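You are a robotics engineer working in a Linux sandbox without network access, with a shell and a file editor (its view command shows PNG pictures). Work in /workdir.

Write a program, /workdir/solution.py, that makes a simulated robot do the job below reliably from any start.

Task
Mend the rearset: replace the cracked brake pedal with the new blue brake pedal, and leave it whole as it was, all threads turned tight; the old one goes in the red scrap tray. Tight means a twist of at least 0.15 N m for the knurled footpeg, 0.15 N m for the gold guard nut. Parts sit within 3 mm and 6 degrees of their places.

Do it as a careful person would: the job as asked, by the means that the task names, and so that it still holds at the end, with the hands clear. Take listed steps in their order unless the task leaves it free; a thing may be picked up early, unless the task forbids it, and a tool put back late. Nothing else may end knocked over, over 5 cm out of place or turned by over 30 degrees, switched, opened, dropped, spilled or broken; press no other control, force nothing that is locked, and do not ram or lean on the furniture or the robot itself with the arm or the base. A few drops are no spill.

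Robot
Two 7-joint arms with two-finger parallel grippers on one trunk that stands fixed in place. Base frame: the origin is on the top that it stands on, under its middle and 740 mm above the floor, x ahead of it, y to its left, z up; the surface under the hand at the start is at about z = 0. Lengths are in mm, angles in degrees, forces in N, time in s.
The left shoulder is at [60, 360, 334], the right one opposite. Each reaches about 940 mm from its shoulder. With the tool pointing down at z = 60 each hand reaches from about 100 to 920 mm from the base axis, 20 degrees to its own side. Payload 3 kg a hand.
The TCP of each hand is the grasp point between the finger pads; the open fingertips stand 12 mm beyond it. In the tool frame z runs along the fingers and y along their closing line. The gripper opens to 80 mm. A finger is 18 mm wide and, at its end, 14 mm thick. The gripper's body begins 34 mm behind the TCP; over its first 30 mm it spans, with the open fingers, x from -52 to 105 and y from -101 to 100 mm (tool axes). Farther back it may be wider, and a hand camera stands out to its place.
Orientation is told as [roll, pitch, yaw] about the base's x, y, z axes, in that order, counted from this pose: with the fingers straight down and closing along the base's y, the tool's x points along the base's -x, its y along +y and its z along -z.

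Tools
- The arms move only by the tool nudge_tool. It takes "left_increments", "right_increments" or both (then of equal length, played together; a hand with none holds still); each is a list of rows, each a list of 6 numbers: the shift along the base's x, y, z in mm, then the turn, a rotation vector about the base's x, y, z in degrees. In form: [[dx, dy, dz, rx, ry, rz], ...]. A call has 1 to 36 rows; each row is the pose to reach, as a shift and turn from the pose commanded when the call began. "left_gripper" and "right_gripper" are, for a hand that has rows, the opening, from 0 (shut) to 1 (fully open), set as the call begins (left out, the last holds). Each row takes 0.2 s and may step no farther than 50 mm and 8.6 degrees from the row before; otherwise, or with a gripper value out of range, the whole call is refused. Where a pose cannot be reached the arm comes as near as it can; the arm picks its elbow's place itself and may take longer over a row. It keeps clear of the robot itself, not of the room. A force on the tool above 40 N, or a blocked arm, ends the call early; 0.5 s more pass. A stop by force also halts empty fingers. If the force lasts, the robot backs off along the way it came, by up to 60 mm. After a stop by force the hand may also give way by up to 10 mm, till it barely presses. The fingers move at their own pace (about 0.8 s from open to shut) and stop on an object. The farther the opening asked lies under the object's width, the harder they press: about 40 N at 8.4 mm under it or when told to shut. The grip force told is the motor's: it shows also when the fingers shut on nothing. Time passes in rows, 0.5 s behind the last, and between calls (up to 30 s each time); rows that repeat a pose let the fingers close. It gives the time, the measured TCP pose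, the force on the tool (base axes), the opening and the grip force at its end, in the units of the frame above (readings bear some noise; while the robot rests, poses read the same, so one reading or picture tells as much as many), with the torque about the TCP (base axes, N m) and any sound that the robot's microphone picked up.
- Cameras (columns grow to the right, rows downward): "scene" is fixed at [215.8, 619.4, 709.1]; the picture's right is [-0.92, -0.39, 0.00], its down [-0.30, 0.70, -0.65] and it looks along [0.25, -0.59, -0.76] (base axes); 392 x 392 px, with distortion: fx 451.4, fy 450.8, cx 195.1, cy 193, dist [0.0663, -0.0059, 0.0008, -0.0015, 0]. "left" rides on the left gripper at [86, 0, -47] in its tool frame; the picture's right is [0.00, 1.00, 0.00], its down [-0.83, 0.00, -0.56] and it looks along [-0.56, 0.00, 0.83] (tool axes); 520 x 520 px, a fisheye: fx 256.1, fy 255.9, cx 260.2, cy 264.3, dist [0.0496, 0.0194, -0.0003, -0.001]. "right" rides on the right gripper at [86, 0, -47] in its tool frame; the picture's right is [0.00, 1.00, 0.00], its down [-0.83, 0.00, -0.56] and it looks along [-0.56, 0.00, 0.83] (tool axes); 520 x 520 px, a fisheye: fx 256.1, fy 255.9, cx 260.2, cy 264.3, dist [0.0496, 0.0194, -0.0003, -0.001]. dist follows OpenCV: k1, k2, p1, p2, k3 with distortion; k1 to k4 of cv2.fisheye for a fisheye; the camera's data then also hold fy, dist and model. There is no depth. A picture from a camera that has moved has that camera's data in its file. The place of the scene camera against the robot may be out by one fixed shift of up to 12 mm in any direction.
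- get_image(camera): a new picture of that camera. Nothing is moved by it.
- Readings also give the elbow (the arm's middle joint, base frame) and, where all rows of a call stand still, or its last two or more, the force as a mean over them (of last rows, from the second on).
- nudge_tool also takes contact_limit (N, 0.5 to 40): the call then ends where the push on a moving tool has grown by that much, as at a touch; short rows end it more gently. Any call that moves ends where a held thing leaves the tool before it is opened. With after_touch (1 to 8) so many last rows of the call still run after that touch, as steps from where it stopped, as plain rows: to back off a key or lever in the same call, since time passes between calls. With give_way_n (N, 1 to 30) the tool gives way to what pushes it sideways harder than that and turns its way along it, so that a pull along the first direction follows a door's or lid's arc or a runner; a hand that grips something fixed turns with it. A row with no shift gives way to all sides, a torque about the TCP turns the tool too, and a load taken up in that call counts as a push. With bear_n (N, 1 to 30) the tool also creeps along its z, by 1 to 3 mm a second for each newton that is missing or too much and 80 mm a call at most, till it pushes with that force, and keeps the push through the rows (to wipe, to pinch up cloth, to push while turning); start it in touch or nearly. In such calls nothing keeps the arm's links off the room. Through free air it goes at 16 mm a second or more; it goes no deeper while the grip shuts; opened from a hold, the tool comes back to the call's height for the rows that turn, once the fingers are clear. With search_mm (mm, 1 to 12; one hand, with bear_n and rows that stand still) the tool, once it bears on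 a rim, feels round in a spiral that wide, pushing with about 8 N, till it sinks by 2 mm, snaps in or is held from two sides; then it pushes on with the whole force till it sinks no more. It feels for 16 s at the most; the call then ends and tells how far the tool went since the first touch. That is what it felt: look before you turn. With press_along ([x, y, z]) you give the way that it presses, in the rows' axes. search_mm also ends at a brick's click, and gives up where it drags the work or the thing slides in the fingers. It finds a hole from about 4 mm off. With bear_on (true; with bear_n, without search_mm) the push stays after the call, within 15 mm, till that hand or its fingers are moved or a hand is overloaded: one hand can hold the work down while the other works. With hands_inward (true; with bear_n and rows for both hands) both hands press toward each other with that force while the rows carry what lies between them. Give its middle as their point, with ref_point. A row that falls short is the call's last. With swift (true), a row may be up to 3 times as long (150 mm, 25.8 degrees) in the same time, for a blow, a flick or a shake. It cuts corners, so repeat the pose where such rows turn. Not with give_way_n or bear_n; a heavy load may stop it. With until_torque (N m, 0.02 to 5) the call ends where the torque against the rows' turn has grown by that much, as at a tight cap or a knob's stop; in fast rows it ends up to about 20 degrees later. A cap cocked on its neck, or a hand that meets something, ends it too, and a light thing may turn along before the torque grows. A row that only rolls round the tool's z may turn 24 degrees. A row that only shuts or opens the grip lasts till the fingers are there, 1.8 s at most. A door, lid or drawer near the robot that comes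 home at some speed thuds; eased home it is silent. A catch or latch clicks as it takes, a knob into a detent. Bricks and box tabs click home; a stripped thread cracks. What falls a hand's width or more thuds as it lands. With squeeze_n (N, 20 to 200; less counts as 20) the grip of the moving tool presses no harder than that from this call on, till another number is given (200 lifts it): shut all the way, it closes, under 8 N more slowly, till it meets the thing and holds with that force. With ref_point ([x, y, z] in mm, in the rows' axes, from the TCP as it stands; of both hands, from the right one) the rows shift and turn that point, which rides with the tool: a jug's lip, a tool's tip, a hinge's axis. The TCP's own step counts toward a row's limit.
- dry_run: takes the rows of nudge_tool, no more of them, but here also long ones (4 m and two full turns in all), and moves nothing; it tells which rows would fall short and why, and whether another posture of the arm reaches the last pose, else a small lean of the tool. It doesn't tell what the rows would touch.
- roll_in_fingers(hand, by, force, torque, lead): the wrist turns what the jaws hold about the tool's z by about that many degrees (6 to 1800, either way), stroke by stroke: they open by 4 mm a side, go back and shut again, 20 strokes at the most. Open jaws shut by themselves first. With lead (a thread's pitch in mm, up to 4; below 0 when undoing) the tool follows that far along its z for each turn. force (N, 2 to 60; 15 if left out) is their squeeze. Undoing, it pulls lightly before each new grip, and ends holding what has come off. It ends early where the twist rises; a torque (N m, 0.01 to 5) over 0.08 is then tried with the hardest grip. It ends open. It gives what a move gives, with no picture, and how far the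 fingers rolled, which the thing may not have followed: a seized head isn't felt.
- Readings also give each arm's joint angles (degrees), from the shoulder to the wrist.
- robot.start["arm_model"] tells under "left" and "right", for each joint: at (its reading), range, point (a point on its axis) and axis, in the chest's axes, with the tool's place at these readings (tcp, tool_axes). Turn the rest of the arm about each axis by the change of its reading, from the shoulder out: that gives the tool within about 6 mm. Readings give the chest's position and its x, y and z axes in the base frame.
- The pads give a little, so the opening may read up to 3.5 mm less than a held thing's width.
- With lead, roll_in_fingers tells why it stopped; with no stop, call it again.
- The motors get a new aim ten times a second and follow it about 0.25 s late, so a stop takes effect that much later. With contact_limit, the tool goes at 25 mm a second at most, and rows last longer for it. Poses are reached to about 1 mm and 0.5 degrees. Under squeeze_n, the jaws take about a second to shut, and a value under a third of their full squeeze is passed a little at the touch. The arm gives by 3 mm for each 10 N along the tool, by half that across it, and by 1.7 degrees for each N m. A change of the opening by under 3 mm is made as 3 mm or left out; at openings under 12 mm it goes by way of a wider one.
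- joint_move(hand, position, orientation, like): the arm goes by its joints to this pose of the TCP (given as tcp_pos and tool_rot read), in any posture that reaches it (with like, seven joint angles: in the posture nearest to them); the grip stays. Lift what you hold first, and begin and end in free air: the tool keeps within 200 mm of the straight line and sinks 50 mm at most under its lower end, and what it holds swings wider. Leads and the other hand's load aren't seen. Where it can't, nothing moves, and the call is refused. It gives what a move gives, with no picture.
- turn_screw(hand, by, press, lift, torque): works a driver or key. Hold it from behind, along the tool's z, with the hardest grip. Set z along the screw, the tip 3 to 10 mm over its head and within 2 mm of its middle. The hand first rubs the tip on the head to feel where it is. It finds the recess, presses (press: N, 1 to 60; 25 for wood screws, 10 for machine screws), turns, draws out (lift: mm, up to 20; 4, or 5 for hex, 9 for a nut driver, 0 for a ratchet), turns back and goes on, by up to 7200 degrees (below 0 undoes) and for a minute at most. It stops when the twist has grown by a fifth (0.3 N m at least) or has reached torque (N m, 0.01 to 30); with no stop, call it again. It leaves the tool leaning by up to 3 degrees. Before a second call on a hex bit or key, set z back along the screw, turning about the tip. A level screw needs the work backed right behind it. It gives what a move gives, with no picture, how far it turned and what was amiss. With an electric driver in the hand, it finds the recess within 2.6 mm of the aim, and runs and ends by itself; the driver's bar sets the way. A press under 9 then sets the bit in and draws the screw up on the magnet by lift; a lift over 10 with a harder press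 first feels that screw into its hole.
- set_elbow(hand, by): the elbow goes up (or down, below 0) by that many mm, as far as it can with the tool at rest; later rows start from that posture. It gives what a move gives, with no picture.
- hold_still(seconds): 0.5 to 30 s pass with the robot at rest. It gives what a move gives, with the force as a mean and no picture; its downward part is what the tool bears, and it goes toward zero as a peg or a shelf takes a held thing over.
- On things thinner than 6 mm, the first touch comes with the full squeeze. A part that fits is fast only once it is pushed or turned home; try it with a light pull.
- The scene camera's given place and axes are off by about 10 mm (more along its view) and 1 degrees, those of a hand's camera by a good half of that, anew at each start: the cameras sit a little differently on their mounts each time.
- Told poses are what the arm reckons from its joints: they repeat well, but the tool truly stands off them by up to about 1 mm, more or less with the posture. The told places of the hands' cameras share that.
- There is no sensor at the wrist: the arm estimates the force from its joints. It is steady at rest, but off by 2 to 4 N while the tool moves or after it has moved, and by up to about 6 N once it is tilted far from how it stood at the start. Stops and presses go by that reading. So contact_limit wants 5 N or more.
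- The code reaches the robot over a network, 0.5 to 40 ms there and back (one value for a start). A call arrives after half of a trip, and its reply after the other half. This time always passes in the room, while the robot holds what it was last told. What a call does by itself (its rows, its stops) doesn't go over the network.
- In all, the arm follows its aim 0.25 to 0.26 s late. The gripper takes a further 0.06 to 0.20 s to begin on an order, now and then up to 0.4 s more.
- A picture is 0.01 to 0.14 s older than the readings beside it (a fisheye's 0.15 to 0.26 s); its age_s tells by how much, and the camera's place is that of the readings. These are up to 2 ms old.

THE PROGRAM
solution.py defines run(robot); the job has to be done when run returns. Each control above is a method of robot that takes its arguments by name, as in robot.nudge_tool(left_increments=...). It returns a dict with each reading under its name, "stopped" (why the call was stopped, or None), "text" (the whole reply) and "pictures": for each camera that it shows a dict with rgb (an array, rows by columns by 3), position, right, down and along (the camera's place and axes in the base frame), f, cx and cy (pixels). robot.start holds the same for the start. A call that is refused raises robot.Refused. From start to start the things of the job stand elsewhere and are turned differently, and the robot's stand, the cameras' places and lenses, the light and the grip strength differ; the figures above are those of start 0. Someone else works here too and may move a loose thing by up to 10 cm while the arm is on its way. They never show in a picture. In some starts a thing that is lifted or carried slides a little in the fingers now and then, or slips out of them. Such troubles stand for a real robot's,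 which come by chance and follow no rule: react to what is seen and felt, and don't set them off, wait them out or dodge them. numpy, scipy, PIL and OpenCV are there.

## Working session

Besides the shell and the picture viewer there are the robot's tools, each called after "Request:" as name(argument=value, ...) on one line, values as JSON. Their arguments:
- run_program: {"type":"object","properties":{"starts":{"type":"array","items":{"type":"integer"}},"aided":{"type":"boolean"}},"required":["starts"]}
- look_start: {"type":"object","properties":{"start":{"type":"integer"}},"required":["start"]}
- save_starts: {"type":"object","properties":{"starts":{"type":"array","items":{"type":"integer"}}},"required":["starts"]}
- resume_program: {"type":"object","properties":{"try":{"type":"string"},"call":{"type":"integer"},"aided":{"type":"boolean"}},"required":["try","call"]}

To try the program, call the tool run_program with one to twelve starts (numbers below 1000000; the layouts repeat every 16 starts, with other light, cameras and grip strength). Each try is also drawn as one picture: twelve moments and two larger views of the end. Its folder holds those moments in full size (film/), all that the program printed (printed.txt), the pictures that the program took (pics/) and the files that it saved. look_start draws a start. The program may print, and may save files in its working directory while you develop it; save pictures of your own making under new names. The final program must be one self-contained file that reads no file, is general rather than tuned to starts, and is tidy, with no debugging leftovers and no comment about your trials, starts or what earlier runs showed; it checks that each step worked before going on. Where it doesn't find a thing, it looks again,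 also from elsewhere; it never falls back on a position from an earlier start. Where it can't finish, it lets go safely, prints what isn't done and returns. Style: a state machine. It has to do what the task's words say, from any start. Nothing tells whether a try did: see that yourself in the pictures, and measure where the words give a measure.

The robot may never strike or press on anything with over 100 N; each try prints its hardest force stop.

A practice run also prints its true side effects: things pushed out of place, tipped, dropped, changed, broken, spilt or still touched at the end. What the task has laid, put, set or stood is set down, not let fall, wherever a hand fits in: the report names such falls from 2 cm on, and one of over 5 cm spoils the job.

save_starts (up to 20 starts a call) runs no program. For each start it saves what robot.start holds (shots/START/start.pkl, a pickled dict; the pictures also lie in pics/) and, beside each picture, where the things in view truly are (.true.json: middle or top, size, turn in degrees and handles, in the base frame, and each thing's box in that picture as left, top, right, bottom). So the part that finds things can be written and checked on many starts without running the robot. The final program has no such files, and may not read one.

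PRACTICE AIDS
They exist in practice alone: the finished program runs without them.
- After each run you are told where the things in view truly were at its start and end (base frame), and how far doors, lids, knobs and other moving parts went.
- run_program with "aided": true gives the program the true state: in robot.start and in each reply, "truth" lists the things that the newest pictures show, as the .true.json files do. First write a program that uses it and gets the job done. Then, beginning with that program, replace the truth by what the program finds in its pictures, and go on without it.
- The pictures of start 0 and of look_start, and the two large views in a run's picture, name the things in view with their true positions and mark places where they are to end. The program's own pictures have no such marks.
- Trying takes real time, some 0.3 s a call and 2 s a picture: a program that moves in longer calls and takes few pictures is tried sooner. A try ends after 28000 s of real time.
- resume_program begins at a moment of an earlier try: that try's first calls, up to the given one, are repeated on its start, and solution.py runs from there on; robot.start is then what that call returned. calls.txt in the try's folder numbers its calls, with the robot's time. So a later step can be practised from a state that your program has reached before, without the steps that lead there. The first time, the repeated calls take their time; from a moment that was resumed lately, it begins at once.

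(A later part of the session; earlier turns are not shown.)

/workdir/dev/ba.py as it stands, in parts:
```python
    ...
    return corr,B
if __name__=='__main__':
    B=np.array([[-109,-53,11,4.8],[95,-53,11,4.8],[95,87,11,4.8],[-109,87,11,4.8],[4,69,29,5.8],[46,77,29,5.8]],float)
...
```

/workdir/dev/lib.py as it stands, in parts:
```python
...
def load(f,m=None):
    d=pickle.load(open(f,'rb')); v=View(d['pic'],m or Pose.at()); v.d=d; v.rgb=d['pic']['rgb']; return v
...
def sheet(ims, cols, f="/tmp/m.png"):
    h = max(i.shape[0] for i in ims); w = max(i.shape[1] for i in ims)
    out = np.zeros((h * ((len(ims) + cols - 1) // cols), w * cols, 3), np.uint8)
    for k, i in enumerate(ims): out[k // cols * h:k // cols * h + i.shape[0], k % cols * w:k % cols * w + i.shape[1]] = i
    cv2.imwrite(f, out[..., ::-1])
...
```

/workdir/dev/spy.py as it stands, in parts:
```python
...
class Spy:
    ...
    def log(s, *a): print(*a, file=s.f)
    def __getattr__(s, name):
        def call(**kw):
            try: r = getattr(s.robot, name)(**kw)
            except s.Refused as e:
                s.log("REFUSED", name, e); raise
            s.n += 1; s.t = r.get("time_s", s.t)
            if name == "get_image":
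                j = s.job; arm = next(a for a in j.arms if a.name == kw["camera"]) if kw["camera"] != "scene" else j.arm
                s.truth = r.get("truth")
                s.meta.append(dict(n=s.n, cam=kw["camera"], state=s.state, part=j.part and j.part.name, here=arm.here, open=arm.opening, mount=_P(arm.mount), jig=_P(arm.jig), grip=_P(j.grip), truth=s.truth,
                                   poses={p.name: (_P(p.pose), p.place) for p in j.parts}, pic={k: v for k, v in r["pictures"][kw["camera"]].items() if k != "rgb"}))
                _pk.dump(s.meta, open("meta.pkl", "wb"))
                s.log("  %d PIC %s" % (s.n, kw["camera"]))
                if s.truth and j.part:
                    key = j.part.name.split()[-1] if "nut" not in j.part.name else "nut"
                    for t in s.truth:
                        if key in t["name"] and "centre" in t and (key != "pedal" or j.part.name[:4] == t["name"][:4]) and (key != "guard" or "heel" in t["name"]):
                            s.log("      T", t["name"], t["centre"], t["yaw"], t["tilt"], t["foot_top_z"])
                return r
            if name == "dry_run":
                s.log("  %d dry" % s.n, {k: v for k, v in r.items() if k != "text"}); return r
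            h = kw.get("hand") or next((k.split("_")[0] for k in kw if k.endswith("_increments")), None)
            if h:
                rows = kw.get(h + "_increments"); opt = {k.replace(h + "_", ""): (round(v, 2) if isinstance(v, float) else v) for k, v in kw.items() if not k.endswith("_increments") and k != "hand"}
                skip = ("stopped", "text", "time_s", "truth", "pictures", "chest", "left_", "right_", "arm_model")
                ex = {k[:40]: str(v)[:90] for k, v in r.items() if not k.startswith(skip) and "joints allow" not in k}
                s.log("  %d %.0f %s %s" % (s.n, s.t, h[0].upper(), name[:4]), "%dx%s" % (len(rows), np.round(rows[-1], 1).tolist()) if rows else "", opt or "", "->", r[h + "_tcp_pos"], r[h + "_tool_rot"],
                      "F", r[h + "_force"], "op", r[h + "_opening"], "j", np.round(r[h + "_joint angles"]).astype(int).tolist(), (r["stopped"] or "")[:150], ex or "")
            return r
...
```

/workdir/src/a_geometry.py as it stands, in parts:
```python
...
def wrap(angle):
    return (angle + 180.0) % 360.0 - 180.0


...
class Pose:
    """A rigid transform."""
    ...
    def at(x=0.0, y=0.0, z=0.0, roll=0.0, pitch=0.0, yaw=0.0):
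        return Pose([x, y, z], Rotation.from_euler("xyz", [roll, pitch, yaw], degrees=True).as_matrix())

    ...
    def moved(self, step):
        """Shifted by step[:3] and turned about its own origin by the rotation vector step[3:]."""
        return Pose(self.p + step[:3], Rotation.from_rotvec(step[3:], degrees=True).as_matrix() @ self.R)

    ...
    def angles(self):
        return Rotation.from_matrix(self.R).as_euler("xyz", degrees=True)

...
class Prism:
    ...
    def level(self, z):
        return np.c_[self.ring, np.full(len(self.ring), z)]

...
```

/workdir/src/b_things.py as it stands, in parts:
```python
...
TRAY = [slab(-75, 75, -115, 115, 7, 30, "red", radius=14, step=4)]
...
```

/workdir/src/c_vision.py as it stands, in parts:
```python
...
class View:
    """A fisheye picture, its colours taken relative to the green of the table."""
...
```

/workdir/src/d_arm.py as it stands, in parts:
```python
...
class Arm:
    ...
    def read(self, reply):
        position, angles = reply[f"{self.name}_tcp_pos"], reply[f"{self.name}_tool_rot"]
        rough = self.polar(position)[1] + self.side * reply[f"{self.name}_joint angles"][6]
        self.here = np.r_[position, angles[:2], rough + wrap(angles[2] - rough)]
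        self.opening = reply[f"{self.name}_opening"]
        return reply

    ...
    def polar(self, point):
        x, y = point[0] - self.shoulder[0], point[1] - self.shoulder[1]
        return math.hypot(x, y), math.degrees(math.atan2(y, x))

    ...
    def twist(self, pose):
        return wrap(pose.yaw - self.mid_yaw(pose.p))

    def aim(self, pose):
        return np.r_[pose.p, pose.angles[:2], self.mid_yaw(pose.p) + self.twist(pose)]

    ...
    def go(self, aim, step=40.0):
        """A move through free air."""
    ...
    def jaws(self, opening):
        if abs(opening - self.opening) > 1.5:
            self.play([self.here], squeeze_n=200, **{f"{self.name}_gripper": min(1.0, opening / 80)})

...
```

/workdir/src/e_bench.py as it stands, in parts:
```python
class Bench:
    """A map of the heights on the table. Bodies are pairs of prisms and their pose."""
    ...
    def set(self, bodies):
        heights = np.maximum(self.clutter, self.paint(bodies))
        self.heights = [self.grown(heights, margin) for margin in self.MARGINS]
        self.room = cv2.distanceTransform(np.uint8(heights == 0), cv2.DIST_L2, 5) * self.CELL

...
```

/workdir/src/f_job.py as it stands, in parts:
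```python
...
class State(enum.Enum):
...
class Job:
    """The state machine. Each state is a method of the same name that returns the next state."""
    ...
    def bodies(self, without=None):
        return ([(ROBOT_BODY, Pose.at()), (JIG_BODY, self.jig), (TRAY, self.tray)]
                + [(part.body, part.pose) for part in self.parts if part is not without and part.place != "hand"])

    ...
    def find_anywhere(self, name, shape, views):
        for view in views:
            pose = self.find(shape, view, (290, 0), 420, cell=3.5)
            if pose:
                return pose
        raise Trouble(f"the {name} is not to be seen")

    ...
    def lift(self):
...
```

Request:
run_program(starts=[0,1,2,3,5,6,8,9,10,12,13,14], aided=true)

```text
start 0: the program ran to its end; ended at 91 s after 65 calls; force stops 0; side effects: none; picture: runs/012_start0/film.png
truly, at the start (base frame, mm): blue brake pedal middle [283.0, -316.0, 23.0], turned -67.0 degrees; heel guard middle [277.0, -8.0, 64.0], turned -100.0 degrees; knurled footpeg middle [241.0, -54.0, 87.0], turned -100.0 degrees; gold guard nut middle [299.0, 11.0, 66.0], turned -100.0 degrees; gold guard nut middle [296.0, -39.0, 66.0], turned -100.0 degrees; cracked brake pedal middle [230.0, -91.0, 53.0], turned -100.0 degrees; red scrap tray top [342.0, 172.0, 4.0], turned -100.0 degrees; awning degreaser can middle [714.0, 349.0, 107.0], turned -100.0 degrees; awning silicone spray can middle [545.0, -596.0, 107.0], turned -100.0 degrees; steel drip pan middle [542.0, 380.0, 10.0], turned -100.0 degrees; rearset leaflet middle [573.0, -127.0, 133.0], turned -107.0 degrees; awning copper paste tin middle [426.0, -580.0, 34.0], turned -100.0 degrees; red scrap tray middle [342.0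, 172.0, 15.0], turned -100.0 degrees
truly, at the end (base frame, mm): blue brake pedal middle [283.0, -316.0, 23.0], turned -67.0 degrees; heel guard middle [277.0, -8.0, 64.0], turned -100.0 degrees; knurled footpeg middle [241.0, -54.0, 87.0], turned -100.0 degrees; gold guard nut middle [299.0, 11.0, 66.0], turned -100.0 degrees; gold guard nut middle [296.0, -39.0, 66.0], turned -100.0 degrees; cracked brake pedal middle [230.0, -91.0, 53.0], turned -100.0 degrees; red scrap tray top [342.0, 172.0, 4.0], turned -100.0 degrees; red scrap tray middle [342.0, 172.0, 15.0], turned -100.0 degrees; rearset leaflet middle [573.0, -127.0, 133.0], turned -107.0 degrees; awning silicone spray can middle [545.0, -596.0, 107.0], turned -100.0 degrees; awning copper paste tin middle [426.0, -580.0, 34.0], turned -100.0 degrees; steel drip pan middle [373.0, -565.0, 10.0], turned -100.0 degrees
sim 90 real 107 calls 65

start 1: the program ran to its end; ended at 90 s after 65 calls; force stops 0; side effects: none; picture: runs/012_start1/film.png
truly, at the start (base frame, mm): blue brake pedal middle [152.0, -222.0, 23.0], turned 4.0 degrees; heel guard middle [262.0, 86.0, 64.0], turned -98.0 degrees; knurled footpeg middle [228.0, 39.0, 87.0], turned -98.0 degrees; gold guard nut middle [284.0, 106.0, 66.0], turned -98.0 degrees; gold guard nut middle [283.0, 56.0, 66.0], turned -98.0 degrees; cracked brake pedal middle [219.0, 1.0, 53.0], turned -98.0 degrees; red scrap tray top [320.0, 269.0, 4.0], turned -98.0 degrees; awning degreaser can middle [685.0, 461.0, 107.0], turned -98.0 degrees; steel drip pan middle [511.0, 485.0, 10.0], turned -98.0 degrees; rearset leaflet middle [584.0, 71.0, 133.0], turned -96.0 degrees; awning silicone spray can middle [555.0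, -490.0, 107.0], turned -98.0 degrees; red scrap tray middle [320.0, 269.0, 15.0], turned -98.0 degrees; awning copper paste tin middle [435.0, -479.0, 34.0], turned -98.0 degrees
truly, at the end (base frame, mm): blue brake pedal middle [152.0, -222.0, 23.0], turned 4.0 degrees; heel guard middle [262.0, 86.0, 64.0], turned -98.0 degrees; knurled footpeg middle [228.0, 39.0, 87.0], turned -98.0 degrees; gold guard nut middle [284.0, 106.0, 66.0], turned -98.0 degrees; gold guard nut middle [283.0, 56.0, 66.0], turned -98.0 degrees; cracked brake pedal middle [219.0, 1.0, 53.0], turned -98.0 degrees; red scrap tray top [320.0, 269.0, 4.0], turned -98.0 degrees; red scrap tray middle [320.0, 269.0, 15.0], turned -98.0 degrees; rearset leaflet middle [584.0, 71.0, 133.0], turned -96.0 degrees; awning silicone spray can middle [555.0, -490.0, 107.0], turned -98.0 degrees; awning copper paste tin middle [435.0, -479.0, 34.0], turned -98.0 degrees
sim 89 real 105 calls 65

start 2: the program ran to its end; ended at 91 s after 65 calls; force stops 0; side effects: none; picture: runs/012_start2/film.png
truly, at the start (base frame, mm): blue brake pedal middle [314.0, -302.0, 23.0], turned 114.0 degrees; heel guard middle [286.0, 1.0, 64.0], turned -85.0 degrees; knurled footpeg middle [263.0, -52.0, 87.0], turned -85.0 degrees; gold guard nut middle [302.0, 26.0, 66.0], turned -85.0 degrees; gold guard nut middle [313.0, -23.0, 66.0], turned -85.0 degrees; cracked brake pedal middle [262.0, -91.0, 53.0], turned -85.0 degrees; red scrap tray top [301.0, 193.0, 4.0], turned -85.0 degrees; awning silicone spray can middle [700.0, -494.0, 107.0], turned -85.0 degrees; rearset leaflet middle [606.0, 44.0, 133.0], turned -76.0 degrees; awning degreaser can middle [613.0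, 462.0, 107.0], turned -85.0 degrees; awning copper paste tin middle [581.0, -510.0, 34.0], turned -85.0 degrees; steel drip pan middle [526.0, -510.0, 10.0], turned -85.0 degrees
truly, at the end (base frame, mm): blue brake pedal middle [314.0, -302.0, 23.0], turned 114.0 degrees; heel guard middle [286.0, 1.0, 64.0], turned -85.0 degrees; knurled footpeg middle [263.0, -52.0, 87.0], turned -85.0 degrees; gold guard nut middle [302.0, 26.0, 66.0], turned -85.0 degrees; gold guard nut middle [313.0, -23.0, 66.0], turned -85.0 degrees; cracked brake pedal middle [262.0, -91.0, 53.0], turned -85.0 degrees; red scrap tray top [301.0, 193.0, 4.0], turned -85.0 degrees; red scrap tray middle [301.0, 193.0, 15.0], turned -85.0 degrees; rearset leaflet middle [606.0, 44.0, 133.0], turned -76.0 degrees; awning copper paste tin middle [581.0, -510.0, 34.0], turned -85.0 degrees; awning silicone spray can middle [700.0, -494.0, 107.0], turned -85.0 degrees
sim 90 real 101 calls 65

start 3: the program ran to its end; ended at 91 s after 65 calls; force stops 0; side effects: none; picture: runs/012_start3/film.png
truly, at the start (base frame, mm): blue brake pedal middle [338.0, -277.0, 23.0], turned -127.0 degrees; heel guard middle [267.0, -5.0, 64.0], turned -91.0 degrees; knurled footpeg middle [239.0, -56.0, 87.0], turned -91.0 degrees; gold guard nut middle [286.0, 17.0, 66.0], turned -91.0 degrees; gold guard nut middle [291.0, -33.0, 66.0], turned -91.0 degrees; cracked brake pedal middle [234.0, -94.0, 53.0], turned -91.0 degrees; red scrap tray top [302.0, 183.0, 4.0], turned -91.0 degrees; rearset leaflet middle [548.0, 3.0, 133.0], turned -87.0 degrees; awning silicone spray can middle [627.0, -542.0, 107.0], turned -91.0 degrees; awning copper paste tin middle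 [507.0, -545.0, 34.0], turned -91.0 degrees; awning degreaser can middle [641.0, 418.0, 107.0], turned -91.0 degrees; steel drip pan middle [452.0, -539.0, 10.0], turned -91.0 degrees
truly, at the end (base frame, mm): blue brake pedal middle [338.0, -277.0, 23.0], turned -127.0 degrees; heel guard middle [267.0, -5.0, 64.0], turned -91.0 degrees; knurled footpeg middle [239.0, -56.0, 87.0], turned -91.0 degrees; gold guard nut middle [286.0, 17.0, 66.0], turned -91.0 degrees; gold guard nut middle [291.0, -33.0, 66.0], turned -91.0 degrees; cracked brake pedal middle [234.0, -94.0, 53.0], turned -91.0 degrees; red scrap tray top [302.0, 183.0, 4.0], turned -91.0 degrees; red scrap tray middle [302.0, 183.0, 15.0], turned -91.0 degrees; rearset leaflet middle [548.0, 3.0, 133.0], turned -87.0 degrees; awning silicone spray can middle [627.0, -542.0, 107.0], turned -91.0 degrees; awning copper paste tin middle [507.0, -545.0, 34.0], turned -91.0 degrees; steel drip pan middle [452.0, -539.0, 10.0], turned -91.0 degrees
sim 90 real 102 calls 65

start 5: the program ran to its end; ended at 90 s after 65 calls; force stops 0; side effects: none; picture: runs/012_start5/film.png
truly, at the start (base frame, mm): blue brake pedal middle [359.0, -304.0, 23.0], turned 156.0 degrees; heel guard middle [252.0, 73.0, 64.0], turned -92.0 degrees; knurled footpeg middle [222.0, 23.0, 87.0], turned -92.0 degrees; gold guard nut middle [271.0, 95.0, 66.0], turned -92.0 degrees; gold guard nut middle [275.0, 45.0, 66.0], turned -92.0 degrees; cracked brake pedal middle [217.0, -15.0, 53.0], turned -92.0 degrees; red scrap tray top [291.0, 261.0, 4.0], turned -92.0 degrees; rearset leaflet middle [563.0, 24.0, 133.0], turned -104.0 degrees; awning degreaser can middle [635.0, 488.0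, 107.0], turned -92.0 degrees; awning silicone spray can middle [599.0, -472.0, 107.0], turned -92.0 degrees; red scrap tray middle [291.0, 261.0, 15.0], turned -92.0 degrees
truly, at the end (base frame, mm): blue brake pedal middle [359.0, -304.0, 23.0], turned 156.0 degrees; heel guard middle [252.0, 73.0, 64.0], turned -92.0 degrees; knurled footpeg middle [222.0, 23.0, 87.0], turned -92.0 degrees; gold guard nut middle [271.0, 95.0, 66.0], turned -92.0 degrees; gold guard nut middle [275.0, 45.0, 66.0], turned -92.0 degrees; cracked brake pedal middle [217.0, -15.0, 53.0], turned -92.0 degrees; red scrap tray top [291.0, 261.0, 4.0], turned -92.0 degrees; red scrap tray middle [291.0, 261.0, 15.0], turned -92.0 degrees; rearset leaflet middle [563.0, 24.0, 133.0], turned -104.0 degrees; awning silicone spray can middle [599.0, -472.0, 107.0], turned -92.0 degrees; awning copper paste tin middle [479.0, -472.0, 34.0], turned -92.0 degrees
sim 90 real 103 calls 65

start 6: the program ran to its end; ended at 91 s after 65 calls; force stops 0; side effects: none; picture: runs/012_start6/film.png
truly, at the start (base frame, mm): blue brake pedal middle [306.0, -228.0, 23.0], turned -139.0 degrees; heel guard middle [255.0, 32.0, 64.0], turned -82.0 degrees; knurled footpeg middle [235.0, -22.0, 87.0], turned -82.0 degrees; gold guard nut middle [270.0, 57.0, 66.0], turned -82.0 degrees; gold guard nut middle [283.0, 9.0, 66.0], turned -82.0 degrees; cracked brake pedal middle [236.0, -61.0, 53.0], turned -82.0 degrees; red scrap tray top [260.0, 224.0, 4.0], turned -82.0 degrees; awning silicone spray can middle [695.0, -441.0, 107.0], turned -82.0 degrees; rearset leaflet middle [580.0, -72.0, 133.0], turned -84.0 degrees; awning copper paste tin middle [577.0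, -463.0, 34.0], turned -82.0 degrees; steel drip pan middle [521.0, -466.0, 10.0], turned -82.0 degrees; awning degreaser can middle [557.0, 509.0, 107.0], turned -82.0 degrees; red scrap tray middle [260.0, 224.0, 15.0], turned -82.0 degrees
truly, at the end (base frame, mm): blue brake pedal middle [306.0, -228.0, 23.0], turned -139.0 degrees; heel guard middle [255.0, 32.0, 64.0], turned -82.0 degrees; knurled footpeg middle [235.0, -22.0, 87.0], turned -82.0 degrees; gold guard nut middle [270.0, 57.0, 66.0], turned -82.0 degrees; gold guard nut middle [283.0, 9.0, 66.0], turned -82.0 degrees; cracked brake pedal middle [236.0, -61.0, 53.0], turned -82.0 degrees; red scrap tray top [260.0, 224.0, 4.0], turned -82.0 degrees; red scrap tray middle [260.0, 224.0, 15.0], turned -82.0 degrees; rearset leaflet middle [580.0, -72.0, 133.0], turned -84.0 degrees; awning copper paste tin middle [577.0, -463.0, 34.0], turned -82.0 degrees
sim 90 real 103 calls 65

start 8: the program ran to its end; ended at 91 s after 65 calls; force stops 0; side effects: none; picture: runs/012_start8/film.png
truly, at the start (base frame, mm): blue brake pedal middle [402.0, -293.0, 23.0], turned 145.0 degrees; heel guard middle [279.0, -35.0, 64.0], turned -85.0 degrees; knurled footpeg middle [256.0, -89.0, 87.0], turned -85.0 degrees; gold guard nut middle [295.0, -11.0, 66.0], turned -85.0 degrees; gold guard nut middle [305.0, -60.0, 66.0], turned -85.0 degrees; cracked brake pedal middle [255.0, -127.0, 53.0], turned -85.0 degrees; red scrap tray top [293.0, 156.0, 4.0], turned -85.0 degrees; rearset leaflet middle [615.0, -43.0, 133.0], turned -84.0 degrees; awning silicone spray can middle [694.0, -530.0, 107.0], turned -85.0 degrees; awning copper paste tin middle [575.0, -546.0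, 34.0], turned -85.0 degrees; awning degreaser can middle [604.0, 426.0, 107.0], turned -85.0 degrees; steel drip pan middle [520.0, -546.0, 10.0], turned -85.0 degrees; red scrap tray middle [293.0, 156.0, 15.0], turned -85.0 degrees
truly, at the end (base frame, mm): blue brake pedal middle [402.0, -293.0, 23.0], turned 145.0 degrees; heel guard middle [279.0, -35.0, 64.0], turned -85.0 degrees; knurled footpeg middle [256.0, -89.0, 87.0], turned -85.0 degrees; gold guard nut middle [295.0, -11.0, 66.0], turned -85.0 degrees; gold guard nut middle [305.0, -60.0, 66.0], turned -85.0 degrees; cracked brake pedal middle [255.0, -127.0, 53.0], turned -85.0 degrees; red scrap tray top [293.0, 156.0, 4.0], turned -85.0 degrees; red scrap tray middle [293.0, 156.0, 15.0], turned -85.0 degrees; rearset leaflet middle [615.0, -43.0, 133.0], turned -84.0 degrees; awning silicone spray can middle [694.0, -530.0, 107.0], turned -85.0 degrees; awning copper paste tin middle [575.0, -546.0, 34.0], turned -85.0 degrees; steel drip pan middle [520.0, -546.0, 10.0], turned -85.0 degrees
sim 90 real 103 calls 65

start 9: the program ran to its end; ended at 94 s after 65 calls; force stops 0; side effects: none; picture: runs/012_start9/film.png
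truly, at the start (base frame, mm): blue brake pedal middle [258.0, -330.0, 23.0], turned 71.0 degrees; heel guard middle [214.0, -89.0, 64.0], turned -102.0 degrees; knurled footpeg middle [176.0, -133.0, 87.0], turned -102.0 degrees; gold guard nut middle [237.0, -70.0, 66.0], turned -102.0 degrees; gold guard nut middle [232.0, -120.0, 66.0], turned -102.0 degrees; cracked brake pedal middle [164.0, -170.0, 53.0], turned -102.0 degrees; red scrap tray top [285.0, 90.0, 4.0], turned -102.0 degrees; awning silicone spray can middle [464.0, -684.0, 107.0], turned -102.0 degrees; awning copper paste tin middle [345.0, -664.0, 34.0], turned -102.0 degrees; steel drip pan middle [292.0, -648.0, 10.0], turned -102.0 degrees; rearset leaflet middle [503.0, -305.0, 133.0], turned -98.0 degrees; red scrap tray middle [285.0, 90.0, 15.0], turned -102.0 degrees; awning degreaser can middle [662.0, 255.0, 107.0], turned -102.0 degrees
truly, at the end (base frame, mm): blue brake pedal middle [258.0, -330.0, 23.0], turned 71.0 degrees; heel guard middle [214.0, -89.0, 64.0], turned -102.0 degrees; knurled footpeg middle [176.0, -133.0, 87.0], turned -102.0 degrees; gold guard nut middle [237.0, -70.0, 66.0], turned -102.0 degrees; gold guard nut middle [232.0, -120.0, 66.0], turned -102.0 degrees; cracked brake pedal middle [164.0, -170.0, 53.0], turned -102.0 degrees; red scrap tray top [285.0, 90.0, 4.0], turned -102.0 degrees; red scrap tray middle [285.0, 90.0, 15.0], turned -102.0 degrees; awning silicone spray can middle [464.0, -684.0, 107.0], turned -102.0 degrees; rearset leaflet middle [503.0, -305.0, 133.0], turned -98.0 degrees; awning copper paste tin middle [345.0, -664.0, 34.0], turned -102.0 degrees; steel drip pan middle [292.0, -648.0, 10.0], turned -102.0 degrees
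sim 93 real 106 calls 65

start 10: the program ran to its end; ended at 90 s after 65 calls; force stops 0; side effects: none; picture: runs/012_start10/film.png
truly, at the start (base frame, mm): blue brake pedal middle [332.0, -225.0, 23.0], turned 96.0 degrees; heel guard middle [265.0, 115.0, 64.0], turned -92.0 degrees; knurled footpeg middle [235.0, 65.0, 87.0], turned -92.0 degrees; gold guard nut middle [284.0, 137.0, 66.0], turned -92.0 degrees; gold guard nut middle [288.0, 87.0, 66.0], turned -92.0 degrees; cracked brake pedal middle [229.0, 27.0, 53.0], turned -92.0 degrees; red scrap tray top [305.0, 302.0, 4.0], turned -92.0 degrees; rearset leaflet middle [577.0, -32.0, 133.0], turned -97.0 degrees; red scrap tray middle [305.0, 302.0, 15.0], turned -92.0 degrees; awning degreaser can middle [649.0, 528.0, 107.0], turned -92.0 degrees; steel drip pan middle [474.0, 536.0, 10.0], turned -92.0 degrees; awning silicone spray can middle [610.0, -431.0, 107.0], turned -92.0 degrees
truly, at the end (base frame, mm): blue brake pedal middle [332.0, -225.0, 23.0], turned 96.0 degrees; heel guard middle [265.0, 115.0, 64.0], turned -92.0 degrees; knurled footpeg middle [235.0, 65.0, 87.0], turned -92.0 degrees; gold guard nut middle [284.0, 137.0, 66.0], turned -92.0 degrees; gold guard nut middle [288.0, 87.0, 66.0], turned -92.0 degrees; cracked brake pedal middle [229.0, 27.0, 53.0], turned -92.0 degrees; red scrap tray top [305.0, 302.0, 4.0], turned -92.0 degrees; red scrap tray middle [305.0, 302.0, 15.0], turned -92.0 degrees; rearset leaflet middle [577.0, -32.0, 133.0], turned -97.0 degrees; awning silicone spray can middle [610.0, -431.0, 107.0], turned -92.0 degrees; awning copper paste tin middle [490.0, -431.0, 34.0], turned -92.0 degrees
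sim 90 real 104 calls 65

start 12: the program ran to its end; ended at 91 s after 65 calls; force stops 0; side effects: none; picture: runs/012_start12/film.png
truly, at the start (base frame, mm): blue brake pedal middle [247.0, -279.0, 23.0], turned -29.0 degrees; heel guard middle [272.0, 55.0, 64.0], turned -94.0 degrees; knurled footpeg middle [240.0, 6.0, 87.0], turned -94.0 degrees; gold guard nut middle [292.0, 76.0, 66.0], turned -94.0 degrees; gold guard nut middle [294.0, 26.0, 66.0], turned -94.0 degrees; cracked brake pedal middle [233.0, -32.0, 53.0], turned -94.0 degrees; red scrap tray top [318.0, 241.0, 4.0], turned -94.0 degrees; rearset leaflet middle [562.0, -144.0, 133.0], turned -84.0 degrees; awning silicone spray can middle [598.0, -502.0, 107.0], turned -94.0 degrees; awning copper paste tin middle [478.0, -498.0, 34.0], turned -94.0 degrees; awning degreaser can middle [670.0, 455.0, 107.0], turned -94.0 degrees; steel drip pan middle [424.0, -489.0, 10.0], turned -94.0 degrees; red scrap tray middle [318.0, 241.0, 15.0], turned -94.0 degrees; steel drip pan middle [496.0, 468.0, 10.0], turned -94.0 degrees
truly, at the end (base frame, mm): blue brake pedal middle [247.0, -279.0, 23.0], turned -29.0 degrees; heel guard middle [272.0, 55.0, 64.0], turned -94.0 degrees; knurled footpeg middle [240.0, 6.0, 87.0], turned -94.0 degrees; gold guard nut middle [292.0, 76.0, 66.0], turned -94.0 degrees; gold guard nut middle [294.0, 26.0, 66.0], turned -94.0 degrees; cracked brake pedal middle [233.0, -32.0, 53.0], turned -94.0 degrees; red scrap tray top [318.0, 241.0, 4.0], turned -94.0 degrees; red scrap tray middle [318.0, 241.0, 15.0], turned -94.0 degrees; rearset leaflet middle [562.0, -144.0, 133.0], turned -84.0 degrees; awning silicone spray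 can middle [598.0, -502.0, 107.0], turned -94.0 degrees; awning copper paste tin middle [478.0, -498.0, 34.0], turned -94.0 degrees; steel drip pan middle [424.0, -489.0, 10.0], turned -94.0 degrees
sim 90 real 103 calls 65

start 13: the program ran to its end; ended at 93 s after 66 calls; force stops 0; side effects: none; picture: runs/012_start13/film.png
truly, at the start (base frame, mm): blue brake pedal middle [286.0, -322.0, 23.0], turned 112.0 degrees; heel guard middle [213.0, -19.0, 64.0], turned -101.0 degrees; knurled footpeg middle [176.0, -64.0, 87.0], turned -101.0 degrees; gold guard nut middle [235.0, 0.0, 66.0], turned -101.0 degrees; gold guard nut middle [232.0, -51.0, 66.0], turned -101.0 degrees; cracked brake pedal middle [165.0, -101.0, 53.0], turned -101.0 degrees; red scrap tray top [280.0, 160.0, 4.0], turned -101.0 degrees; rearset leaflet middle [532.0, -141.0, 133.0], turned -103.0 degrees; awning silicone spray can middle [474.0, -610.0, 107.0], turned -101.0 degrees; awning degreaser can middle [654.0, 333.0, 107.0], turned -101.0 degrees; awning copper paste tin middle [355.0, -592.0, 34.0], turned -101.0 degrees; steel drip pan middle [302.0, -577.0, 10.0], turned -101.0 degrees
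truly, at the end (base frame, mm): blue brake pedal middle [286.0, -322.0, 23.0], turned 112.0 degrees; heel guard middle [213.0, -19.0, 64.0], turned -101.0 degrees; knurled footpeg middle [176.0, -64.0, 87.0], turned -101.0 degrees; gold guard nut middle [235.0, 0.0, 66.0], turned -101.0 degrees; gold guard nut middle [232.0, -51.0, 66.0], turned -101.0 degrees; cracked brake pedal middle [165.0, -101.0, 53.0], turned -101.0 degrees; red scrap tray top [280.0, 160.0, 4.0], turned -101.0 degrees; red scrap tray middle [280.0, 160.0, 15.0], turned -101.0 degrees; rearset leaflet middle [532.0, -141.0, 133.0], turned -103.0 degrees; awning silicone spray can middle [474.0, -610.0, 107.0], turned -101.0 degrees; awning copper paste tin middle [355.0, -592.0, 34.0], turned -101.0 degrees; steel drip pan middle [302.0, -577.0, 10.0], turned -101.0 degrees
sim 92 real 107 calls 66

start 14: the program ran to its end; ended at 91 s after 65 calls; force stops 0; side effects: none; picture: runs/012_start14/film.png
truly, at the start (base frame, mm): blue brake pedal middle [296.0, -258.0, 23.0], turned -141.0 degrees; heel guard middle [254.0, 45.0, 64.0], turned -100.0 degrees; knurled footpeg middle [218.0, 0.0, 87.0], turned -100.0 degrees; gold guard nut middle [276.0, 65.0, 66.0], turned -100.0 degrees; gold guard nut middle [273.0, 14.0, 66.0], turned -100.0 degrees; cracked brake pedal middle [207.0, -38.0, 53.0], turned -100.0 degrees; red scrap tray top [318.0, 226.0, 4.0], turned -100.0 degrees; rearset leaflet middle [552.0, -76.0, 133.0], turned -90.0 degrees; awning degreaser can middle [690.0, 404.0, 107.0], turned -100.0 degrees; steel drip pan middle [517.0, 435.0, 10.0], turned -100.0 degrees; awning silicone spray can middle [524.0, -541.0, 107.0], turned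 -100.0 degrees; red scrap tray middle [318.0, 226.0, 15.0], turned -100.0 degrees; awning copper paste tin middle [405.0, -526.0, 34.0], turned -100.0 degrees; steel drip pan middle [352.0, -511.0, 10.0], turned -100.0 degrees
truly, at the end (base frame, mm): blue brake pedal middle [296.0, -258.0, 23.0], turned -141.0 degrees; heel guard middle [254.0, 45.0, 64.0], turned -100.0 degrees; knurled footpeg middle [218.0, 0.0, 87.0], turned -100.0 degrees; gold guard nut middle [276.0, 65.0, 66.0], turned -100.0 degrees; gold guard nut middle [273.0, 14.0, 66.0], turned -100.0 degrees; cracked brake pedal middle [207.0, -38.0, 53.0], turned -100.0 degrees; red scrap tray top [318.0, 226.0, 4.0], turned -100.0 degrees; red scrap tray middle [318.0, 226.0, 15.0], turned -100.0 degrees; rearset leaflet middle [552.0, -76.0, 133.0], turned -90.0 degrees; awning silicone spray can middle [524.0, -541.0, 107.0], turned -100.0 degrees; awning copper paste tin middle [405.0, -526.0, 34.0], turned -100.0 degrees; steel drip pan middle [352.0, -511.0, 10.0], turned -100.0 degrees
sim 90 real 107 calls 65
```

```bash
cd /workdir && grep -h "cal " runs/012_start*/log.txt | head -24; tail -22 runs/012_start1/log.txt | cut -c1-700
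```

```text
   cal right [-4.42, -1.86, 0.98, 0.03, -0.22, -0.64] [241.08, -53.6, 0.0, 0.0, 0.0, -100.19]
   cal left [-5.24, 2.4, 12.83, -0.44, -0.79, -0.15] [241.17, -53.81, 0.0, 0.0, 0.0, -100.19]
   cal right [-1.47, -2.18, 0.77, 0.26, 0.15, 0.19] [227.69, 39.69, 0.0, 0.0, 0.0, -97.6]
   cal left [-1.5, 3.44, -16.91, -0.46, 0.14, -0.11] [228.12, 38.9, 0.0, 0.0, 0.0, -97.75]
   cal right [-0.98, -8.29, -1.69, 0.06, 0.04, 0.12] [234.84, 65.21, 0.0, 0.0, 0.0, -92.29]
   cal left [-1.04, -1.01, -5.31, -0.16, -0.23, 0.22] [235.77, 64.49, 0.0, 0.0, 0.0, -92.17]
   cal right [3.29, -5.5, -2.89, -0.44, -0.46, 0.32] [240.21, 5.99, 0.0, 0.0, 0.0, -94.2]
   cal left [-1.56, 0.75, -4.87, -0.14, -0.31, -0.13] [239.59, 7.18, 0.0, 0.0, 0.0, -94.12]
   cal right [0.37, 3.52, -8.74, 0.28, -0.19, -0.59] [176.52, -64.51, 0.0, 0.0, 0.0, -100.7]
   cal left [-1.6, -1.17, 5.04, 0.11, 0.72, 0.13] [176.57, -64.91, 0.0, 0.0, 0.0, -100.72]
   cal right [-1.0, -1.76, 2.93, -0.17, 0.07, -0.64] [217.58, -0.45, 0.0, 0.0, 0.0, -99.91]
   cal left [-2.7, 2.28, 3.22, -0.7, -0.23, -0.04] [217.11, -0.04, 0.0, 0.0, 0.0, -99.94]
   cal right [0.3, -3.61, -0.45, -0.73, -0.34, -0.19] [262.98, -51.48, 0.0, 0.0, 0.0, -84.74]
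   cal left [-2.86, -5.75, 0.9, 0.31, -0.66, 0.04] [263.24, -51.76, 0.0, 0.0, 0.0, -84.8]
   cal right [-2.97, -0.19, -8.5, -0.07, -0.59, 0.18] [238.48, -56.49, 0.0, 0.0, 0.0, -90.84]
   cal left [-3.46, -2.5, -3.03, -0.02, -0.47, 0.01] [238.89, -56.22, 0.0, 0.0, 0.0, -90.86]
   cal right [-0.9, 1.42, -10.97, 0.03, 0.32, 0.28] [222.07, 23.63, 0.0, 0.0, 0.0, -92.02]
   cal left [-4.97, 5.61, -2.16, -0.6, -0.78, 0.07] [222.45, 23.5, 0.0, 0.0, 0.0, -92.06]
   cal right [-1.53, 2.77, -14.61, 0.34, -0.05, 0.37] [234.91, -22.61, 0.0, 0.0, 0.0, -81.84]
   cal left [-5.66, -9.02, 2.21, -0.2, 0.26, -0.2] [235.32, -22.44, 0.0, 0.0, 0.0, -81.75]
   cal right [-2.21, -6.7, -4.66, -0.14, 0.17, 0.13] [255.59, -88.66, 0.0, 0.0, 0.0, -84.55]
   cal left [-5.35, 2.92, 3.47, -0.54, 0.31, -0.06] [255.78, -88.77, 0.0, 0.0, 0.0, -84.74]
   cal right [-2.63, 0.26, -0.16, 0.11, -0.11, -0.36] [177.02, -132.54, 0.0, 0.0, 0.0, -102.12]
   cal left [2.05, 5.91, 5.03, -0.39, -0.47, -0.13] [177.77, -132.61, 0.0, 0.0, 0.0, -101.87]
  44 PIC left
  45 64 L nudg 2x[0.0, -0.0, 0.0, 0.0, 0.0, 0.0]  -> [310.5, -259.2, 310.8] [-0.2, 0.0, -44.9] F [0.0, 1.0, 1.7] op 80.0 j [33, 28, 43, 91, -20, 69, 35]  
  46 69 L nudg 20x[19.5, 309.2, 0.0, -0.1, -0.2, -135.1]  -> [329.9, 48.7, 310.5] [0.2, -0.2, 179.8] F [-0.8, 0.4, 0.1] op 80.0 j [14, -26, 33, 145, 17, 59, -145]  
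  47 70 L nudg 2x[0.1, 1.3, -0.5, 0.2, -0.2, 0.2]  -> [329.9, 50.4, 310.2] [-0.2, 0.1, 179.8] F [-0.9, 0.2, -0.1] op 80.0 j [14, -27, 34, 145, 17, 59, -144]  
  49 PIC left
  50 74 L nudg 9x[-88.5, 17.7, 0.0, -0.1, 0.2, -57.9]  -> [241.3, 68.2, 309.9] [0.2, 0.2, 122.0] F [-0.2, -1.0, 1.6] op 80.0 j [34, -39, 23, 156, 17, 62, -194]  
  51 76 L nudg 5x[0.1, -0.1, -149.9, 0.3, -0.1, -0.1]  -> [241.1, 68.8, 160.2] [0.2, -0.2, 122.1] F [-0.8, 0.9, 2.2] op 80.0 j [32, -18, 30, 166, 18, 31, -192]  
  53 PIC left
  54 80 L nudg 13x[-27.4, -41.4, 0.0, 0.2, -0.2, 89.8]  -> [214.1, 26.2, 160.4] [-0.3, 0.1, -148.2] F [-1.4, -0.4, 1.9] op 80.0 j [17, -18, 54, 161, 26, 33, -102]  
  56 PIC left
  57 84 L nudg 14x[37.8, 24.8, 0.0, -0.2, -0.3, 90.2]  -> [252.3, 51.7, 160.3] [-0.1, 0.0, -57.9] F [-1.0, -0.2, -0.5] op 80.0 j [-1, -26, 67, 160, 40, 38, -28]  
  59 PIC left
  60 88 L nudg 13x[25.1, 15.2, 0.0, 0.1, -0.0, 89.9]  -> [277.4, 66.9, 160.4] [0.2, -0.2, 31.8] F [-1.9, 0.0, 0.2] op 80.0 j [-16, -40, 78, 158, 56, 49, 46]  
  62 PIC left
   cal right [-1.47, -2.18, 0.77, 0.26, 0.15, 0.19] [227.69, 39.69, 0.0, 0.0, 0.0, -97.6]
   cal left [-1.5, 3.44, -16.91, -0.46, 0.14, -0.11] [228.12, 38.9, 0.0, 0.0, 0.0, -97.75]
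  63 dry {'stopped': None, 'left hand would fall short': "row 1 (row 1: the arm would meet the robot's body; short by 54.0 mm and 5.0 degrees; no clear posture reaches the last pose from here)", 'truth': [{'name': 'blue brake pedal', 'centre': [152.0, -222.0, 23.0], 'size': [186.0, 38.0, 46.0], 'yaw': 4.0, 'tilt': 0, 'foot_top_z': [0.0, 46.0]}, {'name': 'heel guard', 'centre': [262.0, 86.0, 64.0], 'size': [82.0, 79.0, 19.0], 'yaw': -98.0, 'tilt': 0, 'foot_top_z': [54.0, 73.0]}, {'name': 'knurled footpeg', 'centre': [228.0, 39.0, 87.0], 'size': [27.0, 27.0, 80.0], 'yaw': -98.0, 'tilt': 0, 'foot_top_z': [47.0, 127.0]}, {'name': 'gold guard nut', 'centre': [284.0, 106.0, 66.0], 'size': [22.0, 2
left hand would fall short: row 1 (row 1: the arm would meet the robot's body; short by 54.0 mm and 5.0 degrees; no clear posture reaches the last pose from here)
  64 dry {'stopped': None, 'every row is in reach': '', 'truth': [{'name': 'blue brake pedal', 'centre': [152.0, -222.0, 23.0], 'size': [186.0, 38.0, 46.0], 'yaw': 4.0, 'tilt': 0, 'foot_top_z': [0.0, 46.0]}, {'name': 'heel guard', 'centre': [262.0, 86.0, 64.0], 'size': [82.0, 79.0, 19.0], 'yaw': -98.0, 'tilt': 0, 'foot_top_z': [54.0, 73.0]}, {'name': 'knurled footpeg', 'centre': [228.0, 39.0, 87.0], 'size': [27.0, 27.0, 80.0], 'yaw': -98.0, 'tilt': 0, 'foot_top_z': [47.0, 127.0]}, {'name': 'gold guard nut', 'centre': [284.0, 106.0, 66.0], 'size': [22.0, 22.0, 15.0], 'yaw': -98.0, 'tilt': 0, 'foot_top_z': [59.0, 74.0]}, {'name': 'gold guard nut', 'centre': [283.0, 56.0, 66.0], 'size': [22.0, 
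every row is in reach
  65 dry {'stopped': None, 'every row is in reach': '', 'truth': [{'name': 'blue brake pedal', 'centre': [152.0, -222.0, 23.0], 'size': [186.0, 38.0, 46.0], 'yaw': 4.0, 'tilt': 0, 'foot_top_z': [0.0, 46.0]}, {'name': 'heel guard', 'centre': [262.0, 86.0, 64.0], 'size': [82.0, 79.0, 19.0], 'yaw': -98.0, 'tilt': 0, 'foot_top_z': [54.0, 73.0]}, {'name': 'knurled footpeg', 'centre': [228.0, 39.0, 87.0], 'size': [27.0, 27.0, 80.0], 'yaw': -98.0, 'tilt': 0, 'foot_top_z': [47.0, 127.0]}, {'name': 'gold guard nut', 'centre': [284.0, 106.0, 66.0], 'size': [22.0, 22.0, 15.0], 'yaw': -98.0, 'tilt': 0, 'foot_top_z': [59.0, 74.0]}, {'name': 'gold guard nut', 'centre': [283.0, 56.0, 66.0], 'size': [22.0, 
every row is in reach
```

```bash
cd /workdir && sed -i 's/{k: v for k, v in r.items() if k != "text"}); return r/r["text"][:200]); return r/' dev/spy.py && cat >> dev/lib.py <<'EOF'
def UP(v): return None if v is None else Pose.at(*v)
def metas(run):
    return pickle.load(open(f'/workdir/runs/{run}/meta.pkl','rb'))
def mview(run,m,mount=None):
    rgb=cv2.imread(f"/workdir/runs/{run}/pics/{m['n']:03d}_{m['cam']}.png")[...,::-1].copy()
    v=View(dict(m['pic'],rgb=rgb),mount or UP(m['mount'])); v.rgb=rgb; v.m=m; return v
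def cal(run):
    out={}
    for l in open(f'/workdir/runs/{run}/log.txt'):
        if l.startswith('   cal'):
            n=l.split()[1]; a,b=eval(l[l.index('['):].replace('] [','],[')); out[n]=(UP(a),UP(b))
    return out
EOF
cat > dev/offline.py <<'EOF'
exec(open('/workdir/dev/lib.py').read())
class Fake:
    class Refused(Exception): pass
    def __init__(s):
        s.h={'left':np.array([300.,0,330,0,0,0]),'right':np.array([430.,-620,430,0,0,-35])}; s.op={'left':80,'right':80}; s.start=s.reply(); s.paths=[]; s.t=0
    def reply(s,stop=None):
        r={'stopped':stop}
        for n,h in s.h.items():
            side=1 if n=='left' else -1; az=math.degrees(math.atan2(h[1]-360*side,h[0]-60))
            r[n+'_tcp_pos']=h[:3].tolist(); r[n+'_tool_rot']=[h[3],h[4],wrap(h[5])]; r[n+'_joint angles']=[0]*6+[(h[5]-az)*side]; r[n+'_opening']=s.op[n]; r[n+'_force']=[0,0,0]
        return r
    def hold_still(s,**k): return s.reply()
    def dry_run(s,**k): return {'text':'every row is in reach'}
    def nudge_tool(s,**k):
        n='left' if 'left_increments' in k else 'right'; o=Pose.at(*s.h[n]); prev=np.zeros(6)
        assert len(k[n+'_increments'])<=36
        for row in k[n+'_increments']:
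            row=np.array(row); assert np.linalg.norm(row[:3]-prev[:3])<=50 and np.linalg.norm(row[3:]-prev[3:])<=8.6; prev=row
            p=o.moved(row); s.h[n]=np.r_[p.p,p.angles[:2],s.h[n][5]+wrap(p.yaw-s.h[n][5])]; s.t+=.2
            if s.job.part and s.job.part.place=='hand': s.paths.append(s.h[n].copy())
        s.t+=.5
        if n+'_gripper' in k: s.op[n]=k[n+'_gripper']*80 or s.job.part.width
        return s.reply()
def setup(run):
    f=Fake(); job=f.job=Job(f); c=cal(run); M=[m for m in metas(run) if m['state']=='survey']
    views=[mview(run,m,c[m['cam']][0]) for m in M]
    for a in job.arms: a.mount,a.jig=c[a.name]
    job.jig=c['left'][1]; job.arm=job.arms[1]; job.arms[0].resting=True
    for p in job.parts: p.pose=UP(M[-1]['poses'][p.name][0]); p.place=M[-1]['poses'][p.name][1]
    job.tray=job.find_anywhere('tray',TRAY,views[7:]); job.bench=Bench(views,job.bodies())
    return f,job
def picture(job,f,extra):
    job.bench.set(job.bodies()); h=job.bench.heights[0]
    im=cv2.applyColorMap(np.uint8(np.clip(np.sqrt(h/280)*255,0,255)),cv2.COLORMAP_VIRIDIS)[...,::-1]
    im=cv2.resize(im,None,fx=2.5,fy=2.5,interpolation=cv2.INTER_NEAREST).copy()
    px=lambda p:np.int32(np.round((np.asarray(p)[...,:2]-[-100,-850])/2+1))
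    for body,pose,col in extra:
        for pr in body: cv2.polylines(im,[px(pose(pr.level(0)))],True,col,1)
    for p in f.paths: cv2.circle(im,tuple(px(p).tolist()),1,(255,255,255),-1)
    return im[170:680,40:340].transpose(1,0,2)[::-1,::-1]
if __name__=='__main__':
    ims=[]
    for run in sys.argv[1:]:
        f,job=setup(run); extra=[(job.new.body,job.new.pose,(0,200,255))]; out=[]; t0=time.time()
        job.sight=lambda: State.GRASP
        job.unscrew=lambda: State.LIFT
        job.inspect=lambda: State.DONE
        def down():
            a=job.arm; a.go(a.aim(job.goal*job.grip)); hs=[p[2] for p in f.paths[n0[0]:]]
            out.append('%s:%s>%s r%.0f/%.0f tw%.0f/%.0f z%.0f'%(a.name[0].upper(),job.part.name[:2]+job.part.name[-1],job.bound_for[:2],r0[0],a.polar(a.here)[0],r0[1],a.twist(a.pose),max(hs)))
            if job.bound_for!='jig': extra.append((job.part.body,job.goal,(255,60,60)))
            return State.RELEASE
        n0=[0]; r0=[0,0]; lift=job.lift
        def lift2():
            n0[0]=len(f.paths); r0[:]=job.arm.polar(job.arm.here)[0],job.arm.twist(job.arm.pose); return lift()
        job.lift=lift2; job.lay=job.mount=down
        state=State.PLAN
        try:
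            while state is not State.DONE: state=getattr(job,state.name.lower())()
        except Trouble as e: out.append('TROUBLE %s'%e)
        print(run[4:],'%.0fs %.0f'%(time.time()-t0,f.t),' | '.join(out)); ims.append(picture(job,f,extra))
    sheet(ims,3)
EOF
python3 dev/offline.py $(cd runs; ls -d 012_start* | sort -V)
```

```text
[ WARN:0@0.291] global loadsave.cpp:275 findDecoder imread_('/workdir/runs/012_start0/pics/009_right.png'): can't open/read file: check file path/integrity
Traceback (most recent call last):
  File "/workdir/dev/offline.py", line 44, in <module>
    f,job=setup(run); extra=[(job.new.body,job.new.pose,(0,200,255))]; out=[]; t0=time.time()
          ~~~~~^^^^^
  File "/workdir/dev/offline.py", line 26, in setup
    views=[mview(run,m,c[m['cam']][0]) for m in M]
           ~~~~~^^^^^^^^^^^^^^^^^^^^^^
  File "<string>", line 27, in mview
TypeError: 'NoneType' object is not subscriptable
```

View /tmp/m.png

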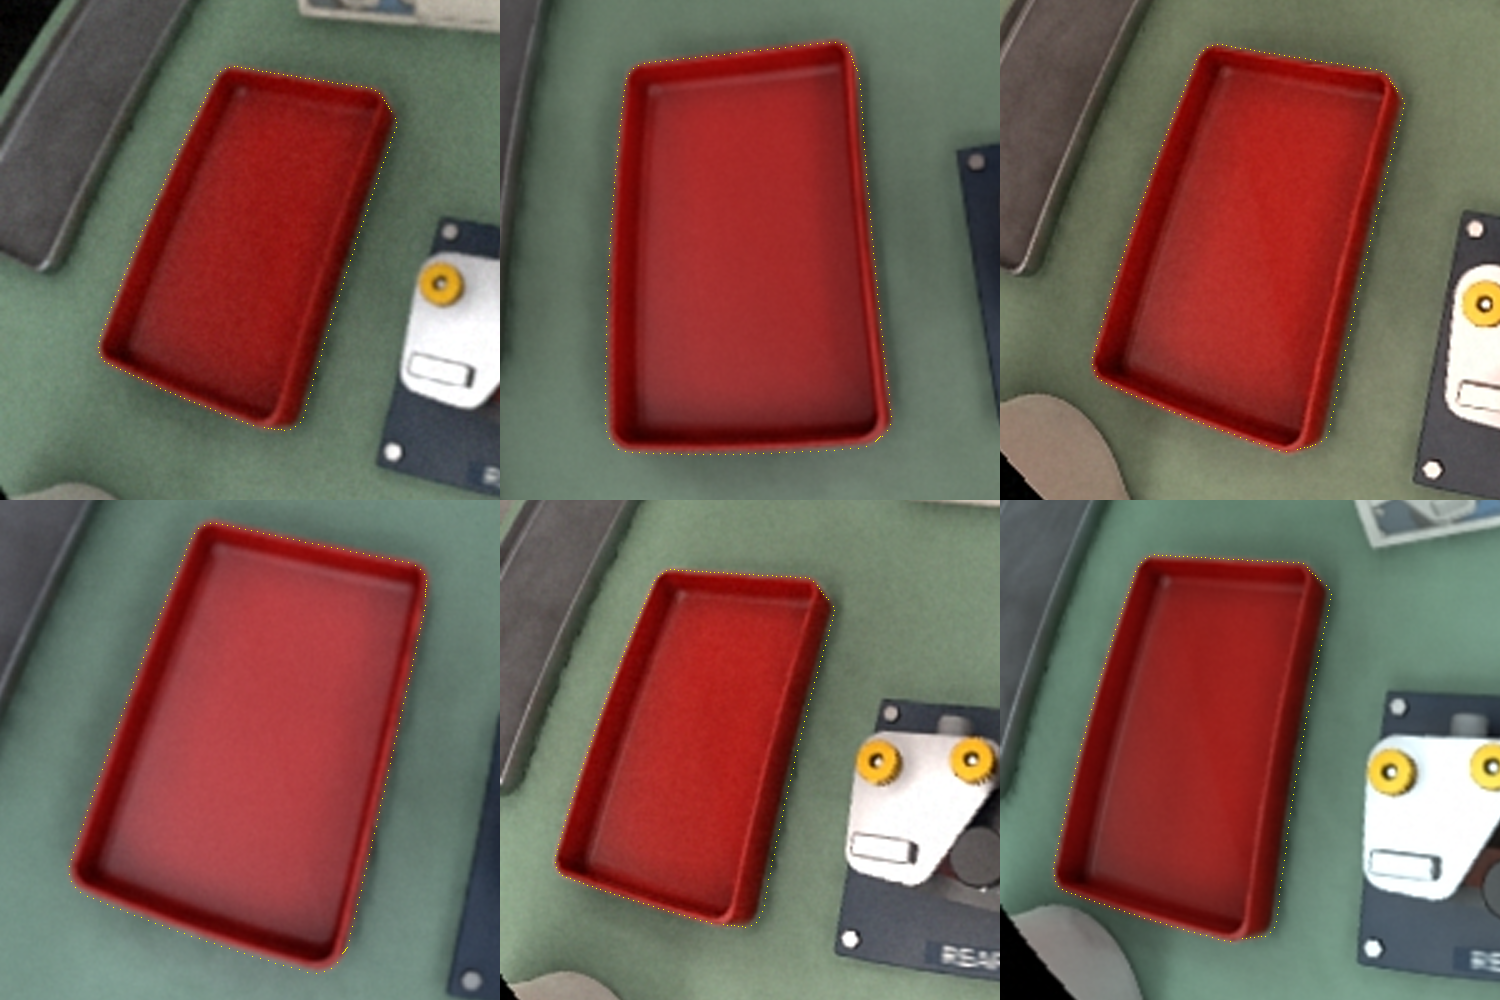

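```bash
cd /workdir && ls runs/012_start0/pics | grep png | tr '\n' ' '; grep PIC runs/012_start0/log.txt | tr '\n' ' '; head -12 runs/012_start0/calls.txt
```

```text
000_left.png 000_right.png 000_scene.png 011_right.png 017_right.png 023_right.png 028_right.png 032_right.png 035_right.png 039_right.png 048_left.png 054_left.png 060_left.png 065_left.png 069_left.png 073_left.png 076_left.png   9 PIC right   14 PIC right   19 PIC right   23 PIC right   26 PIC right   29 PIC right   32 PIC right   39 PIC left   44 PIC left   49 PIC left   53 PIC left   56 PIC left   59 PIC left   62 PIC left 1 1.1 s nudge_tool
2 2.6 s nudge_tool
3 3.5 s nudge_tool
4 7.2 s nudge_tool
5 8.2 s nudge_tool
6 11.5 s nudge_tool
7 12.8 s nudge_tool
8 13.8 s hold_still
9 13.8 s get_image
10 14.7 s nudge_tool
11 17.0 s nudge_tool
12 17.9 s nudge_tool
```

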